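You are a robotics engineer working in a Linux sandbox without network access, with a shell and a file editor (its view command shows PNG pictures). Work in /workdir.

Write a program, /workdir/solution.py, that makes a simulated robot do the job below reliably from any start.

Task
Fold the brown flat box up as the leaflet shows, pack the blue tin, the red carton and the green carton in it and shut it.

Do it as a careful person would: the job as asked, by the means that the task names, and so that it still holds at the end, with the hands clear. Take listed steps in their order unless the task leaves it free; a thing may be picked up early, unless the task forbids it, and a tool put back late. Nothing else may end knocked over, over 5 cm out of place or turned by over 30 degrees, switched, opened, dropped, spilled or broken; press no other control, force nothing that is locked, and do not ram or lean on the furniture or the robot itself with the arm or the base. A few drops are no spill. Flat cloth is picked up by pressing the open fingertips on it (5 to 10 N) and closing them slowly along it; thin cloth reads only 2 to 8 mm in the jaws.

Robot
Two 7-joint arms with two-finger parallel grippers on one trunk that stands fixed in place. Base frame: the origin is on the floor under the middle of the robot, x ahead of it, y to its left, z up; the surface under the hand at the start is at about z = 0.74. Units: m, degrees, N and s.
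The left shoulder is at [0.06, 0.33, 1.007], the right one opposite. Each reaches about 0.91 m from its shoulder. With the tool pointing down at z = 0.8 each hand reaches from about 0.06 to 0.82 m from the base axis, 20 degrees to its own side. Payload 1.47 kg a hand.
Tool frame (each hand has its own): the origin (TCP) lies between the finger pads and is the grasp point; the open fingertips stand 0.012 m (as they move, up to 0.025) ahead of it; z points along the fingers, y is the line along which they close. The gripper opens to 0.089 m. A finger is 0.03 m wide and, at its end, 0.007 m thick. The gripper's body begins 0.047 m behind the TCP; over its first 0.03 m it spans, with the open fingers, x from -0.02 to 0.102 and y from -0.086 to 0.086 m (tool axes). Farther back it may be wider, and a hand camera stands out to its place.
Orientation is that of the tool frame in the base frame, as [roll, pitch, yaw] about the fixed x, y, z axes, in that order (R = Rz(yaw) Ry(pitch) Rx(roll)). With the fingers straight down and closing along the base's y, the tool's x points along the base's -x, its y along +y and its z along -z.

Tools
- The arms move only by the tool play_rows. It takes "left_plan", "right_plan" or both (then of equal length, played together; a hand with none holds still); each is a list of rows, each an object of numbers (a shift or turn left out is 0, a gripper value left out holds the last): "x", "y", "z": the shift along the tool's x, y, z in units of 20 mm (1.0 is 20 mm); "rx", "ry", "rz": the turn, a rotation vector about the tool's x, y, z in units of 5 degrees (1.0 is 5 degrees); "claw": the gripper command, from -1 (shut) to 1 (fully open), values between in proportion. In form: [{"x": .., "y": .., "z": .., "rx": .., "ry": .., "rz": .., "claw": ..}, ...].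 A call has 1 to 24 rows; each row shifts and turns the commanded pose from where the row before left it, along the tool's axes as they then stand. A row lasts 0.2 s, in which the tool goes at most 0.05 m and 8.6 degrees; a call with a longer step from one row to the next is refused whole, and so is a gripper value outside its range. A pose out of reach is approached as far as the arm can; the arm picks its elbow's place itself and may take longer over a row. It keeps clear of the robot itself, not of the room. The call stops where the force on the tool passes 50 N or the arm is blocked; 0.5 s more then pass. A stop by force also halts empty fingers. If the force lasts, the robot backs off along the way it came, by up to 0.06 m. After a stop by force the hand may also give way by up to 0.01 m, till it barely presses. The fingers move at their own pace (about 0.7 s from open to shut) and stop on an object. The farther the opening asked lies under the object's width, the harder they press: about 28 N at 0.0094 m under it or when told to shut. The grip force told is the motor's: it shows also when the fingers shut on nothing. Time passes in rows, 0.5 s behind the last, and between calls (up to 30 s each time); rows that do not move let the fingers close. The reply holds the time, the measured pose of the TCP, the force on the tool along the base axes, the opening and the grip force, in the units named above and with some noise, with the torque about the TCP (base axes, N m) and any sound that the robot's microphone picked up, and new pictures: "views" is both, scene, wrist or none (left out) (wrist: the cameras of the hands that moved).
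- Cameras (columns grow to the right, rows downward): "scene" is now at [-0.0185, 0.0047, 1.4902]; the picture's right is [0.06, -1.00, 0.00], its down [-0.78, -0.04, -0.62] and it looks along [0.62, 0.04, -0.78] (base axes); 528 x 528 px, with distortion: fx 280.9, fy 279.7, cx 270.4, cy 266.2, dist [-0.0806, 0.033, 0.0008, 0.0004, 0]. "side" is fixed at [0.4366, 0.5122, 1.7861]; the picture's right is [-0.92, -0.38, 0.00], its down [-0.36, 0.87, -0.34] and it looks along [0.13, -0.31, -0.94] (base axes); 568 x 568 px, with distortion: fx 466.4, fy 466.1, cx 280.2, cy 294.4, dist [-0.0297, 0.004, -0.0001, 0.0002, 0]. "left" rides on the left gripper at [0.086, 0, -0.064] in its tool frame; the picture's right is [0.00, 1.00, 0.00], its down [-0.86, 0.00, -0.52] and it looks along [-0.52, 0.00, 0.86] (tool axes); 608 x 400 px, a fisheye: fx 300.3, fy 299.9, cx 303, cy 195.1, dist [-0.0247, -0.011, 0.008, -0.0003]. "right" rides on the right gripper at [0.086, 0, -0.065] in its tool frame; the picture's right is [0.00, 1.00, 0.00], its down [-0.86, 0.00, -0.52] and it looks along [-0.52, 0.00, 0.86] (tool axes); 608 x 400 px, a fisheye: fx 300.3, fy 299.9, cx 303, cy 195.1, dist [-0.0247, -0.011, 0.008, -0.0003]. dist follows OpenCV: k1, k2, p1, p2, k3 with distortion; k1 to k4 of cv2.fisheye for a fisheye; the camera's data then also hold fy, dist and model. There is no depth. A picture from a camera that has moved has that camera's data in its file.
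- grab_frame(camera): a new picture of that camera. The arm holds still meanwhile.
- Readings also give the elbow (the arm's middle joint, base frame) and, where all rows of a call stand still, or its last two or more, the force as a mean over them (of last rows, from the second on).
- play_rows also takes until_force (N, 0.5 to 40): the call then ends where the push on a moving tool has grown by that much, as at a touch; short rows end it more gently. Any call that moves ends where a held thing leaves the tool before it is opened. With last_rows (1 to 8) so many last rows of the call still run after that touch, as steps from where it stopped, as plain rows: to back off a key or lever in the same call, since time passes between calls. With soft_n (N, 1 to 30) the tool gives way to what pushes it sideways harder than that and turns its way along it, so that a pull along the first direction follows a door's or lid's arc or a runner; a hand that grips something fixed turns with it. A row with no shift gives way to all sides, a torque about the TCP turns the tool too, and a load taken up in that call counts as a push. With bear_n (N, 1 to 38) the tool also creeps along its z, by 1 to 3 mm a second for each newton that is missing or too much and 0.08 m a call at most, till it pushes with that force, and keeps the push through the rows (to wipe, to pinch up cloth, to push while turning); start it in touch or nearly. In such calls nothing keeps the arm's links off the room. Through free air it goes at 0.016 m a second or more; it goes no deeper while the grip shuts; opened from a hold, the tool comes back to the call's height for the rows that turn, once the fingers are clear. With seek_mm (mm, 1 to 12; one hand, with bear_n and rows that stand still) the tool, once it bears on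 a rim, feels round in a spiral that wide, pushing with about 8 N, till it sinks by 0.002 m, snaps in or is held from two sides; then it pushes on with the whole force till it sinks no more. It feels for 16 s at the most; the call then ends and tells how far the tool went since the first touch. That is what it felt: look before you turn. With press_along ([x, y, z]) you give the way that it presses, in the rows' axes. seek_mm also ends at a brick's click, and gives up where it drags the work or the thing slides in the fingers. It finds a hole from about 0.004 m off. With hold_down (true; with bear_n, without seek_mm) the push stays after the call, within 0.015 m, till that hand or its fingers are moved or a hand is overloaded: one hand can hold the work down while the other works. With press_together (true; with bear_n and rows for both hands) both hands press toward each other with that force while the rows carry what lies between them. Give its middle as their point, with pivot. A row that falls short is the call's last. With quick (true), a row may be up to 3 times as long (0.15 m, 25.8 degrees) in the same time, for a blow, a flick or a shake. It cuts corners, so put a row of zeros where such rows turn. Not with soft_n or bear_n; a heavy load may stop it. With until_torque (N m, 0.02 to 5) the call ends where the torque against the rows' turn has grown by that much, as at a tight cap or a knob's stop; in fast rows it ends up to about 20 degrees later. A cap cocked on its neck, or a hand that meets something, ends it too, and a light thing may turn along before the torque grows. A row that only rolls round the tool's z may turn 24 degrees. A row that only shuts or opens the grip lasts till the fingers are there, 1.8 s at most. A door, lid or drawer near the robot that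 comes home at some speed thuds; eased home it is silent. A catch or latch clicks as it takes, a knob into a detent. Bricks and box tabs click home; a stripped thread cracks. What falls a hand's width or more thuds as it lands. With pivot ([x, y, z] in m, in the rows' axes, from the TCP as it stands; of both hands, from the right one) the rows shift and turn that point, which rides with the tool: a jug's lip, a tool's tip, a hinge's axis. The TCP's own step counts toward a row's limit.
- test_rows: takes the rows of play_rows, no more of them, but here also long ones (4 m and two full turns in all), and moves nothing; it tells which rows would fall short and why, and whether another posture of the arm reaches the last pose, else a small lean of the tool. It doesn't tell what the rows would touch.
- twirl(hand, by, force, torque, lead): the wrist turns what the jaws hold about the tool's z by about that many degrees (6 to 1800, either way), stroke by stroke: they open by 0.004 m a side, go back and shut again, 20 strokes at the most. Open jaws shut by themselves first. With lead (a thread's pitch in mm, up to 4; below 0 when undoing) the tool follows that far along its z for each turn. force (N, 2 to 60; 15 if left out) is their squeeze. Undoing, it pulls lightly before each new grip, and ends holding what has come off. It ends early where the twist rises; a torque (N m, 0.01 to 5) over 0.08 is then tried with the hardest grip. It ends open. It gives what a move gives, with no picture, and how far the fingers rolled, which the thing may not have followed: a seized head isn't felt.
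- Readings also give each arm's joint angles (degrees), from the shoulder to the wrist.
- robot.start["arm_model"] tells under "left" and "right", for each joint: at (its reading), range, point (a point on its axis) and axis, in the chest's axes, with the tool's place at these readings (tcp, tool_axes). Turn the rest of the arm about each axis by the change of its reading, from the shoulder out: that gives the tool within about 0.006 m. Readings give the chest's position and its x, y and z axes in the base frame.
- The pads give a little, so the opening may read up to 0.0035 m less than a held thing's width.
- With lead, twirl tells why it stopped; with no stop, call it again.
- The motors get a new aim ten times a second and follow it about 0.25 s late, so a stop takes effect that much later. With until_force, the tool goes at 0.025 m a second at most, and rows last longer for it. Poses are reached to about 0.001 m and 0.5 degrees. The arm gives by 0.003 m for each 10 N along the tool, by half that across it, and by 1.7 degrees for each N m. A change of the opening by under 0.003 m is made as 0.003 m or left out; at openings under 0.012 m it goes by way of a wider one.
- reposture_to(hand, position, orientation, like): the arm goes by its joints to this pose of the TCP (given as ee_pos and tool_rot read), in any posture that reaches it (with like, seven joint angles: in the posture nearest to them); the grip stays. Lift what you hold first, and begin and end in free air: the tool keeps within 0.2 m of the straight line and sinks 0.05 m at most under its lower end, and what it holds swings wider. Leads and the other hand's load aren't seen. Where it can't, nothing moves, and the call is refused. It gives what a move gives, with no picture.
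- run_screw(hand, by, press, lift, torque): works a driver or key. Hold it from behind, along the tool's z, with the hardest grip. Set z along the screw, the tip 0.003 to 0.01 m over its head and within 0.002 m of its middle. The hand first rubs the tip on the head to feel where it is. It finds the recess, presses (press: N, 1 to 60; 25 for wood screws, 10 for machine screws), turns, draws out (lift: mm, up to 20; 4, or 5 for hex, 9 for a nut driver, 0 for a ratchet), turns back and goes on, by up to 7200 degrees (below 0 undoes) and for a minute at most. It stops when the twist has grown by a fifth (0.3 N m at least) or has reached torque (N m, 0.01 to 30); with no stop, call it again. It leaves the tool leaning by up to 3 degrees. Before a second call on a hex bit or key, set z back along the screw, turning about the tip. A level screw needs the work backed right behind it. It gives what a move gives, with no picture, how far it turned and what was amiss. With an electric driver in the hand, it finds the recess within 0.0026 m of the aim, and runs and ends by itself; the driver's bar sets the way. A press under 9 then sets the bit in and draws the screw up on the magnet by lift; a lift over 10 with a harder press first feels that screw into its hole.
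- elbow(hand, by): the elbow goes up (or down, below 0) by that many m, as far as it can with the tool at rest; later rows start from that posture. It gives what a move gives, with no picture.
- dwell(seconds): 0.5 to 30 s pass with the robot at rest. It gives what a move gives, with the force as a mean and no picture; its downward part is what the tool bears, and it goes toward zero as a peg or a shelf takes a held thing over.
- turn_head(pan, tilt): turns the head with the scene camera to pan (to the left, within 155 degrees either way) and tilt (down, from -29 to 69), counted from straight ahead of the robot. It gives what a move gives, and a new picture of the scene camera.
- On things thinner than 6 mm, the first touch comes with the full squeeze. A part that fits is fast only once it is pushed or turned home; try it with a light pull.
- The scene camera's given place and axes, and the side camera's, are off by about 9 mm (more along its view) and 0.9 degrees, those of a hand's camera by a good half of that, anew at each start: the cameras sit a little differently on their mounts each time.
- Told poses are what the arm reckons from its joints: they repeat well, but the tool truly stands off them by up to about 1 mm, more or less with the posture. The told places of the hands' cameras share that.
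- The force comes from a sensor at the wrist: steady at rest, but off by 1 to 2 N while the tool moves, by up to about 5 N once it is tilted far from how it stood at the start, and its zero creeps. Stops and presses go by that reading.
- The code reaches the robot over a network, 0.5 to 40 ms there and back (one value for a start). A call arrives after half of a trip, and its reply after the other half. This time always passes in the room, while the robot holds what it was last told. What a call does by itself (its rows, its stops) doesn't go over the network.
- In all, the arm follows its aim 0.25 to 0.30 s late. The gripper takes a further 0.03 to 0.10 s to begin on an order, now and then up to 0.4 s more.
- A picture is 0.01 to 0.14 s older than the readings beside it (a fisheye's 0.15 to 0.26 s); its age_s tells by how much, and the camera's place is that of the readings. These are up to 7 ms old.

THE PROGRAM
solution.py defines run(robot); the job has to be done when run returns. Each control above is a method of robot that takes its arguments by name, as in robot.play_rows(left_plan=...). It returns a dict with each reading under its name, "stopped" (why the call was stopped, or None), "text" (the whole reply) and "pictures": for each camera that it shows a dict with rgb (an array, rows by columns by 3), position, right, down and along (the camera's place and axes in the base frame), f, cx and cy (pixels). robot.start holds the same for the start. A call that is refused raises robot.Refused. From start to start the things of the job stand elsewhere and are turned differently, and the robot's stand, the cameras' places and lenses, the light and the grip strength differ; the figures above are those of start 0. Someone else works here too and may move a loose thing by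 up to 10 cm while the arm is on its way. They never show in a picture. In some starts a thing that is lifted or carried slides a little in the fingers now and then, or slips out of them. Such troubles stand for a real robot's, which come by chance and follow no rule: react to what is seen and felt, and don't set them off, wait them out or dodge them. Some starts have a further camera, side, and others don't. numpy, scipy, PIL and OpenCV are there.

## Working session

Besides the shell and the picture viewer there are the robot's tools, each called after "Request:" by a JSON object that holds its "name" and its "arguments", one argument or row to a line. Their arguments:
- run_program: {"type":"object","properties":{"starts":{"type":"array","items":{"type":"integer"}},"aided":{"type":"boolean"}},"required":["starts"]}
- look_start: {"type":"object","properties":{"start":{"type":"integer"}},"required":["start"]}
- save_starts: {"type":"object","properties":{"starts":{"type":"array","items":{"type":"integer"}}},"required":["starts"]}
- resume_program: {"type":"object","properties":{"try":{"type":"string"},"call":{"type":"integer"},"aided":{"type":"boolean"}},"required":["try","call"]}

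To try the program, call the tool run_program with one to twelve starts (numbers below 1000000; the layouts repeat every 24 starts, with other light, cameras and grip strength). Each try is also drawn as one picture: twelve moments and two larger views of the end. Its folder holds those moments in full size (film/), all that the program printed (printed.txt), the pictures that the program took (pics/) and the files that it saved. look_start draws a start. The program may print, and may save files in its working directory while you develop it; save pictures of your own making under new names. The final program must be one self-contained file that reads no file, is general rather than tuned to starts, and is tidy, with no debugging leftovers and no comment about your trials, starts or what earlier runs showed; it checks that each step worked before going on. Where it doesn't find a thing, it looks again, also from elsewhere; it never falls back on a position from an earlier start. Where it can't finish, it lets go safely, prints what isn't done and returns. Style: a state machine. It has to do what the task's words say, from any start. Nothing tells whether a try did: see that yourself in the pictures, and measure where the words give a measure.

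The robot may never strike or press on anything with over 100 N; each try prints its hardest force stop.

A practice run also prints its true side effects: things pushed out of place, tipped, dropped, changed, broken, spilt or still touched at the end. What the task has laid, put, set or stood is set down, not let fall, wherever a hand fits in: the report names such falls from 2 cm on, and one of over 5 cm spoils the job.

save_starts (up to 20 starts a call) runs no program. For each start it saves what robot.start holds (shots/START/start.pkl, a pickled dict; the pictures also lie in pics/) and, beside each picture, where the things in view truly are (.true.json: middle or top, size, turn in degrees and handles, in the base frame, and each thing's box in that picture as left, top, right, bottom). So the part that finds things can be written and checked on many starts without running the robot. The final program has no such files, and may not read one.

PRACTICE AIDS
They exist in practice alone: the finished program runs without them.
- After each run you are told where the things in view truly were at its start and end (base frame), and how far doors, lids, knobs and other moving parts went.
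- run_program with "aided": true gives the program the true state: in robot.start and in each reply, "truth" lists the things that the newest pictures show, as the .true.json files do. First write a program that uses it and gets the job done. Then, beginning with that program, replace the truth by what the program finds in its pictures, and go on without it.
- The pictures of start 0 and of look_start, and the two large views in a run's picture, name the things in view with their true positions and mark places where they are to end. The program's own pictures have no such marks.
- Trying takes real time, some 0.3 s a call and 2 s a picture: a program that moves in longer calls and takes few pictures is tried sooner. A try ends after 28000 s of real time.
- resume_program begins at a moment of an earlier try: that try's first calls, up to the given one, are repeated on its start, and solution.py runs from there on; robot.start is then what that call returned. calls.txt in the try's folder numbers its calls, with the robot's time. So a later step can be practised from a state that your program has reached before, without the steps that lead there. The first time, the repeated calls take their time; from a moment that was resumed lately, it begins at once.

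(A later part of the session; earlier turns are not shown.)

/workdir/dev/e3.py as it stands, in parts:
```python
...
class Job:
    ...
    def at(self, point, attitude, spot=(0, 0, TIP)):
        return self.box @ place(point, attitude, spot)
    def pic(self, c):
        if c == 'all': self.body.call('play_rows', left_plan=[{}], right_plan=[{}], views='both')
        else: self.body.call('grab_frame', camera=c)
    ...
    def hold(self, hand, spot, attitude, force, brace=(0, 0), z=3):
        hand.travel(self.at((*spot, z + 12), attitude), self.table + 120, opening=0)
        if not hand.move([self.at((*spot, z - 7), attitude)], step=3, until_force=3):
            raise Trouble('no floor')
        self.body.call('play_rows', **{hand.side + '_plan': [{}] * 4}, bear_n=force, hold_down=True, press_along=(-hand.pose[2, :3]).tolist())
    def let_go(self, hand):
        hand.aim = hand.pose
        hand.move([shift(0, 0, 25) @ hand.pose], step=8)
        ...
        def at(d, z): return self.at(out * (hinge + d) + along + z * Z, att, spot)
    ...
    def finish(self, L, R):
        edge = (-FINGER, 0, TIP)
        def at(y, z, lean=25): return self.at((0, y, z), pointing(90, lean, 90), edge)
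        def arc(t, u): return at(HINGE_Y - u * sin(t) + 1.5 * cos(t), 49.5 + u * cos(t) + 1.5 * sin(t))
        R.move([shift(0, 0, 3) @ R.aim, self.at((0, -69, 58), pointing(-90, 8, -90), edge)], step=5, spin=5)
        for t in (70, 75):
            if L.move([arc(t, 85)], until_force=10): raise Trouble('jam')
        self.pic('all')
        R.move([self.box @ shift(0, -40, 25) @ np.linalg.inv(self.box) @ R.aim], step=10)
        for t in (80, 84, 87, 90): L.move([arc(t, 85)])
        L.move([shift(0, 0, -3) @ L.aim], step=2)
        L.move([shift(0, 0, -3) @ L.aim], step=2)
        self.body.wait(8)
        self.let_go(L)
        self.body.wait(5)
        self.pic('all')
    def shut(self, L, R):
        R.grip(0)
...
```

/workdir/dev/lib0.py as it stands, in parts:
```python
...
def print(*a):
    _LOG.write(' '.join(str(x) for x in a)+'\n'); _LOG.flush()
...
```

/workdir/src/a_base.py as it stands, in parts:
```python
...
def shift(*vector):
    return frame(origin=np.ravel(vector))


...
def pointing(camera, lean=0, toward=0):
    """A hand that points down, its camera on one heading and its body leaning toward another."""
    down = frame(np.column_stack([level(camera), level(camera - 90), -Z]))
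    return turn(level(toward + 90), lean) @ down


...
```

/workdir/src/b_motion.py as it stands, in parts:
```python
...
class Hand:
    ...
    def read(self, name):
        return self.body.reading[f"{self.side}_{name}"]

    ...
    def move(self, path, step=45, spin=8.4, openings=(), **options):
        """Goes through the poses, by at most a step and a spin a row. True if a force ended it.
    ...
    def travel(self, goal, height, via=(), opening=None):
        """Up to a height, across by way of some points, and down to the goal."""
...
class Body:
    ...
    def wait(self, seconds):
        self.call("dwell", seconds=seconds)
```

```bash
cd /workdir && ./L
```

```text
## /workdir/runs/034_start16
box [441.2 103.4 740. ] -0.2
== step 0 j.finish(L, R)
1 finish/<module> t512 l[-1.3 19.2 78.3] F[-0.5 1.7 3.7] R[0.4 -84.5 56. ] F[-0.2 -1.3 -0.9]   | FL=98 box[ 0.2 -0.4] -0.3
2 finish/<module> t512 L[-0.8 16.6 74. ] F[-1.3 2.4 4. ]   | LID=71 FL=104 box[ 0.4 -1. ] -0.1
3 finish/<module> t513 L[-0.5 14.3 67.4] F[-1.4 2.8 4.8]   | LID=78 FL=106 box[ 0.4 -1. ] -0.1
4 finish/<module> t514 L[-0.5 14.3 67.4] F[-1.5 3.  4.8] R[0.6 -84.1 55.5] F[0.3 -2.2 -0.1]   | FL=108 box[ 0.4 -1. ] -0.1
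5 finish/<module> t516 R[ 0. -123.7  80.6] F[0.1 0. -0.3]   | LID=80 FL=97 box[ 0.4 -1. ] -0.1
6 finish/<module> t516 L[-0.8 12.2 59.6] F[-0.7 1.9 3.8]   | LID=87 FL=93 box[ 0.4 -1. ] -0.1
7 finish/<module> t517 L[0.1 11.4 55.3] F[-1.2 2.5 6.4]   | LS=90 LID=91 FL=89 box[ 0.4 -1. ] -0.1
8 finish/<module> t518 L[-0.1 11.4 54.7] F[-5.6 3.3 14.8]   | RS=90 box[ 0.4 -1.2] -0.3
9 finish/<module> t519 L[1.8 10.2 54.5] F[-7.2 4.3 24.5]   | box[ 2.4 -2.4] -0.3
10 finish/<module> t520 L[2.1 10.1 54.4] F[-8.9 4.9 28.9]   | box[ 2.4 -2.6] -0.3
11 finish/<module> t521 L[2.2 10. 54.4] F[-9.6 5.5 34.7]   | box[ 3.2 -2.8] -0.1
12 finish/<module> t529 l[4.1 9.5 54.2] F[-7.8 3.8 35.2] r[-0.3 -123.5  80.9] F[0.1 -0.1 -0.3]   | box[ 4.6 -3.2] -0.4
13 let_go/finish t530 L[0.  9.7 62.1] F[-0.1 -0.  0. ]   | BW=87 LID=88 box[ 4.6 -3.2] -0.4
TROUBLE Trouble('the left hand fell short of a pose') [13.5, 4.3, 8.0, 141.3, 44.7, 33.2, 73.3] [98.0, 23.4, -63.9, 125.1, 39.6, 46.1, 98.6]
{'LS': 89.5, 'RS': 89.6, 'LBE': 95.6, 'RBE': 95.3, 'FW': 89.7, 'WT': 74.6, 'IW': 104.3, 'BW': 87.0, 'LID': 88.4, 'LW': 90.9, 'RW': 89.6, 'FL': 89.2} 64
```

```bash
cd /workdir
python3 - <<'E'
s=open('dev/e3.py').read()
s=s.replace("""        self.let_go(L)
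        self.body.wait(5)
        self.pic('all')
    def shut""","""        L.move([at(0, 70)], step=5)
        L.move([at(0, 100)], step=15)
        self.body.wait(2)
        self.body.wait(10)
        L.travel(self.at((-150, 200, 120), pointing(90, 10, 120)), self.table + 120)
        self.body.wait(20)
        self.pic('all')
    def shut""").replace("""        L.move([shift(0, 0, -3) @ L.aim], step=2)
        L.move([shift(0, 0, -3) @ L.aim], step=2)
        self.body.wait(8)""","        self.body.wait(8)").replace("for t in (80, 84, 87, 90): L.move","for t in (80, 84, 87): L.move")
open('dev/e3.py','w').write(s)
E
./B e3
```

```text
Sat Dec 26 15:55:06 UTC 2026
```

Request:
{"name": "resume_program", "arguments": {
  "try": "032_start16",
  "call": 235,
  "aided": true
}}

```text
start 16: the program ran to its end; ended at 565 s after 16 calls; force stops 0; side effects: none; picture: runs/035_start16/film.png
truly, at the start (base frame, m): brown flat box middle [0.449, 0.211, 0.741], turned 0.0 degrees; blue tin middle [0.43, -0.228, 0.755], turned -11.0 degrees; brown flat box inside top [0.449, 0.213, 0.743], turned 0.0 degrees; red carton middle [0.449, -0.146, 0.756], turned -16.0 degrees; green carton middle [0.467, -0.07, 0.755], turned -16.0 degrees; goods board middle [0.448, -0.152, 0.743], turned -13.0 degrees; brown flat box left side middle [0.323, 0.211, 0.741], turned to 0.0 degrees (shut 90.0, open 0.0); brown flat box front wall middle [0.449, 0.105, 0.741], turned to -0.0 degrees (shut 90.0, open 0.0); brown flat box back wall middle [0.449, 0.317, 0.741], turned to -0.0 degrees (shut 90.0, open 0.0); brown flat box wall top middle [0.449, 0.078, 0.741], turned to -0.0 degrees (shut 90.0, open 0.0); brown flat box left front ear middle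 [0.323, 0.104, 0.741], turned to -0.0 degrees (shut 90.0, open 0.0); brown flat box left back ear middle [0.324, 0.316, 0.741], turned to 0.0 degrees (shut 90.0, open 0.0); brown flat box inner wall middle [0.449, 0.051, 0.741], turned to 0.0 degrees (shut 90.0, open 0.0); brown flat box right side middle [0.575, 0.211, 0.741], turned to 0.0 degrees (shut 90.0, open 0.0); brown flat box right front ear middle [0.574, 0.103, 0.741], turned to -0.0 degrees (shut 90.0, open 0.0); brown flat box right back ear middle [0.574, 0.316, 0.741], turned to 0.0 degrees (shut 90.0, open 0.0)
truly, at the end (base frame, m): brown flat box middle [0.442, 0.102, 0.741], turned 0.0 degrees; brown flat box wall top middle [0.442, 0.023, 0.79], turned to 74.6 degrees (shut 90.0, open 0.0); brown flat box lid flap middle [0.442, 0.032, 0.781], turned to 89.9 degrees (shut 90.0, open 0.0); brown flat box front wall middle [0.442, 0.02, 0.766], turned to 89.6 degrees (shut 90.0, open 0.0); brown flat box inner wall middle [0.442, 0.027, 0.768], turned to 104.3 degrees (shut 90.0, open 0.0); brown flat box lid middle [0.442, 0.109, 0.795], turned to 88.6 degrees (shut 90.0, open 0.0); goods board middle [0.448, -0.152, 0.743], turned -13.0 degrees; brown flat box left lid wing middle [0.346, 0.106, 0.777], turned to 90.9 degrees (shut 90.0, open 0.0); brown flat box right lid wing middle [0.54, 0.104, 0.777], turned to 89.6 degrees (shut 90.0, open 0.0); brown flat box left side middle [0.341, 0.103, 0.766], turned to 89.7 degrees (shut 90.0, open 0.0); brown flat box right side middle [0.544, 0.101, 0.766], turned to 89.7 degrees (shut 90.0, open 0.0); brown flat box back wall middle [0.443, 0.185, 0.766], turned to 87.1 degrees (shut 90.0, open 0.0); yellow towel middle [0.709, -0.219, 0.741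], its own corners [[0.842, -0.355, 0.742], [0.846, -0.095, 0.741], [0.583, -0.088, 0.741], [0.579, -0.348, 0.741]], 100% lying open; thumb nut middle [0.595, -0.392, 0.748], turned 90.0 degrees; thumb nut middle [0.653, -0.392, 0.748], turned 90.0 degrees
truly, parts that move: brown flat box left side turns from 90 (shut) to 0 (open) degrees: 0 at the start, 0 to 89.7 on the way, 89.7 at the end; brown flat box front wall turns from 90 (shut) to 0 (open) degrees: -0 at the start, -0 to 89.7 on the way, 89.6 at the end; brown flat box back wall turns from 90 (shut) to 0 (open) degrees: -0 at the start, -0 to 90.7 on the way, 87.1 at the end; brown flat box wall top turns from 90 (shut) to 0 (open) degrees: -0 at the start, -0 to 74.6 on the way, 74.6 at the end; brown flat box left front ear turns from 90 (shut) to 0 (open) degrees: -0 at the start, -0 to -0 on the way, -0 at the end; brown flat box left back ear turns from 90 (shut) to 0 (open) degrees: 0 at the start, 0 to 95.6 on the way, 95.6 at the end; brown flat box inner wall turns from 90 (shut) to 0 (open) degrees: 0 at the start, 0 to 104.3 on the way, 104.3 at the end; brown flat box right side turns from 90 (shut) to 0 (open) degrees: 0 at the start, 0 to 89.7 on the way, 89.7 at the end
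```

```bash
cd /workdir && ./L; ls runs/035*/pics
```

```text
## /workdir/runs/035_start16
box [441.2 103.4 740. ] -0.2
== step 0 j.finish(L, R)
1 finish/<module> t512 l[-1.4 19.2 78.4] F[-0.9 1.5 3.8] R[0.2 -84.  55.5] F[-0.2 -1.3 -0.8]   | FL=98 box[ 0.2 -0.4] -0.3
2 finish/<module> t512 L[-0.9 16.5 73.7] F[-1.6 2.6 4.2]   | LID=71 FL=104 box[ 0.2 -0.8] -0.1
3 finish/<module> t513 L[-0.2 13.8 67.4] F[-1.2 2.6 5.6]   | LID=78 FL=106 box[ 0.4 -0.8] -0.1
4 finish/<module> t514 L[-0.2 13.8 67.4] F[-1.5 2.9 5.8] R[0.2 -83.9 55.8] F[0.3 -2.3 -1.6]   | FL=107 box[ 0.4 -0.8] -0.1
5 finish/<module> t516 l[-0.2 13.6 66.4] F[1. 1. 2.4] R[ 0.4 -123.8  80.3] F[0.1 0. -0.4]   | LID=80 FL=96 box[ 0.4 -0.8] -0.1
6 finish/<module> t516 L[-0.4 11.8 59.7] F[-0.5 1.4 3.9]   | LID=87 FL=93 box[ 0.4 -0.8] -0.1
7 finish/<module> t517 L[-0. 11.4 55.2] F[-1.2 1.9 5.9]   | LS=90 RS=90 LID=91 FL=89 box[ 0.4 -1. ] -0.1
8 finish/<module> t518 L[-0.2 11.4 54.5] F[-5.1 3.5 15. ]   | box[ 0.4 -1. ] -0.1
9 finish/<module> t526 l[0.6 10.7 54.4] F[-3.3 3.3 14.1] r[ 0.2 -123.5  80.5] F[0.1 -0.1 -0.4]   | box[ 1.2 -1.6] -0.3
10 finish/<module> t528 L[-0.8 13.1 62.3] F[-0.  0.1 0.1]   | BW=87 LID=89 FL=90 box[ 1.2 -1.6] -0.3
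11 finish/<module> t528 L[0.1 12.8 93. ] F[-0.2 -0.1 0.1]   | box[ 1.2 -1.6] -0.3
12 finish/<module> t531 l[-0.1 12.8 92.6] F[-0.1 -0.1 -0.1] r[ 0.4 -123.5  80.4] F[0.1 0. -0.3]   | box[ 1.2 -1.6] -0.3
13 finish/<module> t542 l[-0.1 12.8 92.6] F[-0.1 -0.2 0. ] r[ 0.4 -123.5  80.4] F[0. -0.1 -0.4]   | box[ 1.2 -1.6] -0.3
14 travel/finish t544 L[-151.  200.1 120.3] F[0. -0.2 0. ]   | box[ 1.2 -1.6] -0.3
15 finish/<module> t564 l[-151.  200.1 120.3] F[-0.2 -0.  0. ] r[ 0.5 -123.6  80.3] F[-0.1 -0. -0.1]   | box[ 1.2 -1.6] -0.3
16 finish/<module> t565 L[-151.  200.1 120.3] F[-0.2 -0.2 0.1] R[ 0.5 -123.6  80.4] F[0. 0. 0.]   | box[ 1.2 -1.6] -0.3
{'LS': 89.5, 'RS': 89.5, 'LBE': 95.6, 'RBE': 95.3, 'FW': 89.7, 'WT': 74.6, 'IW': 104.3, 'BW': 87.1, 'LID': 88.6, 'LW': 90.9, 'RW': 89.6, 'FL': 89.9} 98
297_left.json
297_left.png
297_right.json
297_right.png
297_scene.json
297_scene.png
310_left.json
310_left.png
310_right.json
310_right.png
310_scene.json
310_scene.png
```

```bash
cd /workdir
python3 - <<'E'
import cv2,numpy as np
d='runs/035_start16/pics/310_'
a=cv2.imread(d+'left.png'); b=cv2.imread(d+'right.png'); c=cv2.imread(d+'scene.png')[180:380,170:370]
c=cv2.resize(c,(608,608),interpolation=cv2.INTER_CUBIC)
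im=np.hstack([np.vstack([a,b]),np.vstack([c,np.zeros((192,608,3),np.uint8)])])
cv2.imwrite('v/a.png',im)
E
```

```text
(no output)
```

View /workdir/v/a.png

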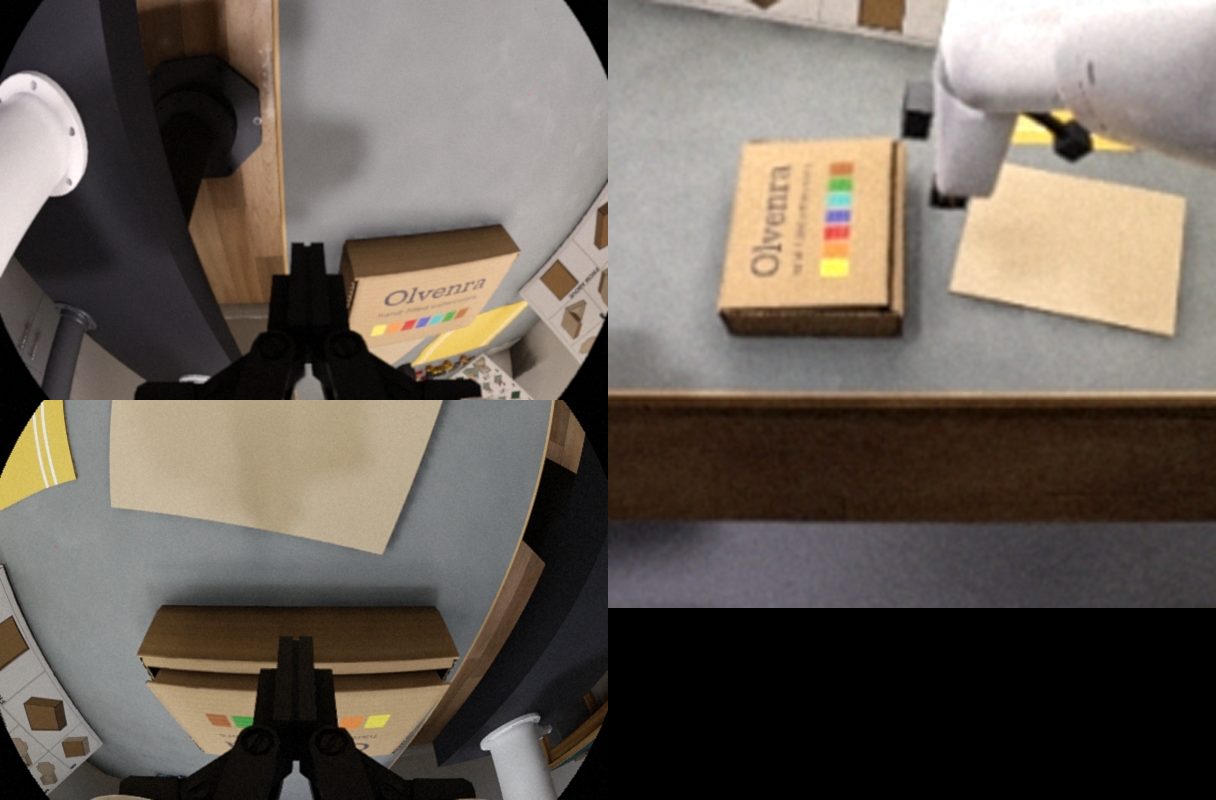

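```bash
cd /workdir
cat dev/layouts.py; cat vis.py; python3 - <<'E'
import json,glob,collections
for i in range(24):
    T={}
    for f in glob.glob(f'/workdir/shots/{i}/pics/*.true.json'):
        for t in json.load(open(f))['things']: T[t['name']+(str(t.get('centre')) if 'nut' in t['name'] else '')]=t
    def s(n):
        t=T.get(n); 
        return '-' if not t else f"({t['centre'][0]*1000:.0f},{t['centre'][1]*1000:.0f},{t.get('yaw',0):.0f})"
    print(i,'box',s('brown flat box'),'leaf',s('box leaflet'),'board',s('goods board'),'tin',s('blue tin'),'red',s('red carton'),'grn',s('green carton'),'towel',s('yellow towel'), [ (k,s(k)) for k in T if 'blue' in k and 'tin' not in k])
print(T['box leaflet']); print([k for k in T if 'flat box' not in k])
E
```

```text
import sys; sys.path.insert(0,'/workdir')
from vis import *; from mont import mont
import json
ims=[]
for s in range(24):
    c=loadpic(f'shots/{s}/pics/000_side.png')
    S=0.0033
    im=ortho(c,[0.95,0.75,0.741],[0,-S,0],[-S,0,0],380,260)
    def px(x,y): return (int((0.75-y)/S),int((0.95-x)/S))
    for x in (0.2,0.4,0.6,0.8): cv2.line(im,px(x,0.75),px(x,-0.5),(0,255,255),1)
    for y in (-0.2,0,0.2,0.4,0.6): cv2.line(im,px(0.1,y),px(0.95,y),(0,255,255) if y else (0,0,255),1)
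    cv2.circle(im,px(0.06,-0.33),int(0.70/S),(255,0,0),1)
    cv2.putText(im,str(s),(5,20),0,0.7,(0,0,255),2)
    ims.append(im)
cv2.imwrite('v/a.png',np.vstack([np.hstack(ims[i*4:i*4+4]) for i in range(6)]))
import cv2,json,numpy as np
def loadpic(f):
    d=json.load(open(f.replace('.png','.json'))); d={k:(np.array(v) if isinstance(v,list) else v) for k,v in d.items()}
    d['rgb']=cv2.imread(f)[...,::-1].copy(); return d
def project(c,P):
    Q=(P-c['position'])@np.array([c['right'],c['down'],c['along']]).T
    x,y,z=Q[...,0],Q[...,1],Q[...,2]; k=c['dist']
    if c['model']=='fisheye':
        r=np.hypot(x,y)+1e-12; t=np.arctan2(r,z); t2=t*t
        s=t*(1+t2*(k[0]+t2*(k[1]+t2*(k[2]+t2*k[3]))))/r
        u,v=x*s,y*s
    else:
        a,b=x/z,y/z; r2=a*a+b*b; s=1+r2*(k[0]+r2*(k[1]+r2*k[4]))
        u=a*s+2*k[2]*a*b+k[3]*(r2+2*a*a); v=b*s+k[2]*(r2+2*b*b)+2*k[3]*a*b
    return np.stack([c['cx']+c['f']*u,c['cy']+c['fy']*v],-1)
def ortho(c,o,ex,ey,nx,ny):
    i,j=np.meshgrid(np.arange(nx),np.arange(ny))
    uv=project(c,np.array(o)+i[...,None]*np.array(ex)+j[...,None]*np.array(ey)).astype(np.float32)
    return cv2.remap(c['rgb'],uv[...,0],uv[...,1],cv2.INTER_CUBIC)[...,::-1].copy()
0 box (608,269,26) leaf - board (587,-144,177) tin (591,-67,179) red (587,-150,174) grn (583,-228,174) towel - []
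1 box (471,168,-6) leaf - board (381,-135,-71) tin (307,-160,-69) red (387,-133,-74) grn (461,-108,-74) towel - []
2 box (583,199,29) leaf - board (604,-146,-165) tin (584,-70,-163) red (605,-151,-168) grn (625,-227,-168) towel - []
3 box (454,130,4) leaf - board (443,-213,-13) tin (425,-289,-11) red (444,-207,-16) grn (462,-131,-16) towel - []
4 box (396,151,17) leaf (709,263,-71) board (317,-182,-91) tin (239,-181,-89) red (323,-182,-94) grn (401,-183,-94) towel - []
5 box (475,50,38) leaf - board (461,-263,-6) tin (453,-340,-4) red (462,-257,-9) grn (470,-179,-9) towel - []
6 box (378,166,-34) leaf - board (333,-135,-91) tin (255,-134,-89) red (339,-135,-94) grn (417,-135,-94) towel (609,-218,0) []
7 box (390,242,17) leaf - board (386,-94,-89) tin (308,-95,-87) red (392,-94,-92) grn (470,-92,-92) towel - []
8 box (407,108,3) leaf - board (383,-237,-100) tin (306,-224,-98) red (389,-238,-103) grn (466,-251,-103) towel (659,-318,0) []
9 box (358,163,-20) leaf - board (331,-183,-108) tin (256,-159,-106) red (336,-185,-111) grn (411,-209,-111) towel - []
10 box (420,204,-5) leaf - board (419,-131,180) tin (419,-53,-178) red (419,-137,177) grn (419,-215,177) towel - []
11 box (470,171,34) leaf - board (404,-196,178) tin (407,-118,180) red (404,-202,175) grn (401,-280,175) towel - []
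12 box (351,159,-5) leaf - board (335,-147,-75) tin (260,-167,-73) red (341,-145,-78) grn (416,-125,-78) towel (609,-218,0) []
13 box (542,232,10) leaf - board (437,-90,94) tin (514,-85,96) red (431,-91,91) grn (353,-96,91) towel (709,-168,0) []
14 box (398,168,14) leaf (707,157,-106) board (329,-174,-100) tin (252,-161,-98) red (335,-175,-103) grn (412,-189,-103) towel - []
15 box (404,93,4) leaf - board - tin (358,-326,-1) red (362,-242,-6) grn (366,-164,-6) towel - []
16 box (449,211,0) leaf - board (448,-152,-13) tin (430,-228,-11) red (449,-146,-16) grn (467,-70,-16) towel - []
17 box (425,197,0) leaf (691,187,-99) board (334,-128,-81) tin (257,-141,-79) red (340,-128,-84) grn (417,-115,-84) towel - []
18 box (457,169,-37) leaf - board (450,-131,-93) tin (372,-126,-91) red (456,-131,-96) grn (534,-136,-96) towel - []
19 box (440,173,33) leaf - board (388,-115,-102) tin (312,-99,-100) red (394,-117,-105) grn (470,-133,-105) towel (659,-168,0) []
20 box (476,165,16) leaf - board (427,-165,-88) tin (349,-168,-86) red (433,-165,-91) grn (511,-162,-91) towel - []
21 box (442,202,-20) leaf - board (377,-185,-86) tin (300,-191,-84) red (383,-185,-89) grn (461,-180,-89) towel (659,-219,0) []
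22 box (435,167,-16) leaf - board (382,-182,98) tin (459,-171,100) red (376,-183,95) grn (299,-194,95) towel - []
23 box (379,110,-16) leaf - board (376,-206,-7) tin (366,-283,-5) red (376,-200,-10) grn (386,-122,-10) towel - []Traceback (most recent call last):
  File "<stdin>", line 10, in <module>
KeyError: 'box leaflet'
```

```bash
cd /workdir && ls && wc -l src/* dev/*
```

```text
B
L
dev
mont.py
pics
runs
shots
solution.py
src
start0
v
vis.py
   82 src/a_base.py
  132 src/b_motion.py
   57 src/c_box.py
   54 dev/debug.py
  113 dev/e1.py
  236 dev/e2.py
  251 dev/e3.py
   42 dev/geo.py
   51 dev/kin.py
   15 dev/layouts.py
   79 dev/lib0.py
   14 dev/o1.py
   21 dev/p1.py
   28 dev/p2.py
   23 dev/p3.py
   27 dev/p4.py
   20 dev/p5.py
   21 dev/p6.py
   24 dev/p7.py
   20 dev/p8.py
   40 dev/pairs.py
   31 dev/pairs10.py
   13 dev/pairs11.py
   11 dev/pairs2.py
   15 dev/pairs3.py
   21 dev/pairs4.py
   22 dev/pairs5.py
   29 dev/pairs6.py
   28 dev/pairs7.py
   19 dev/pairs8.py
   36 dev/pairs9.py
 1575 total
```

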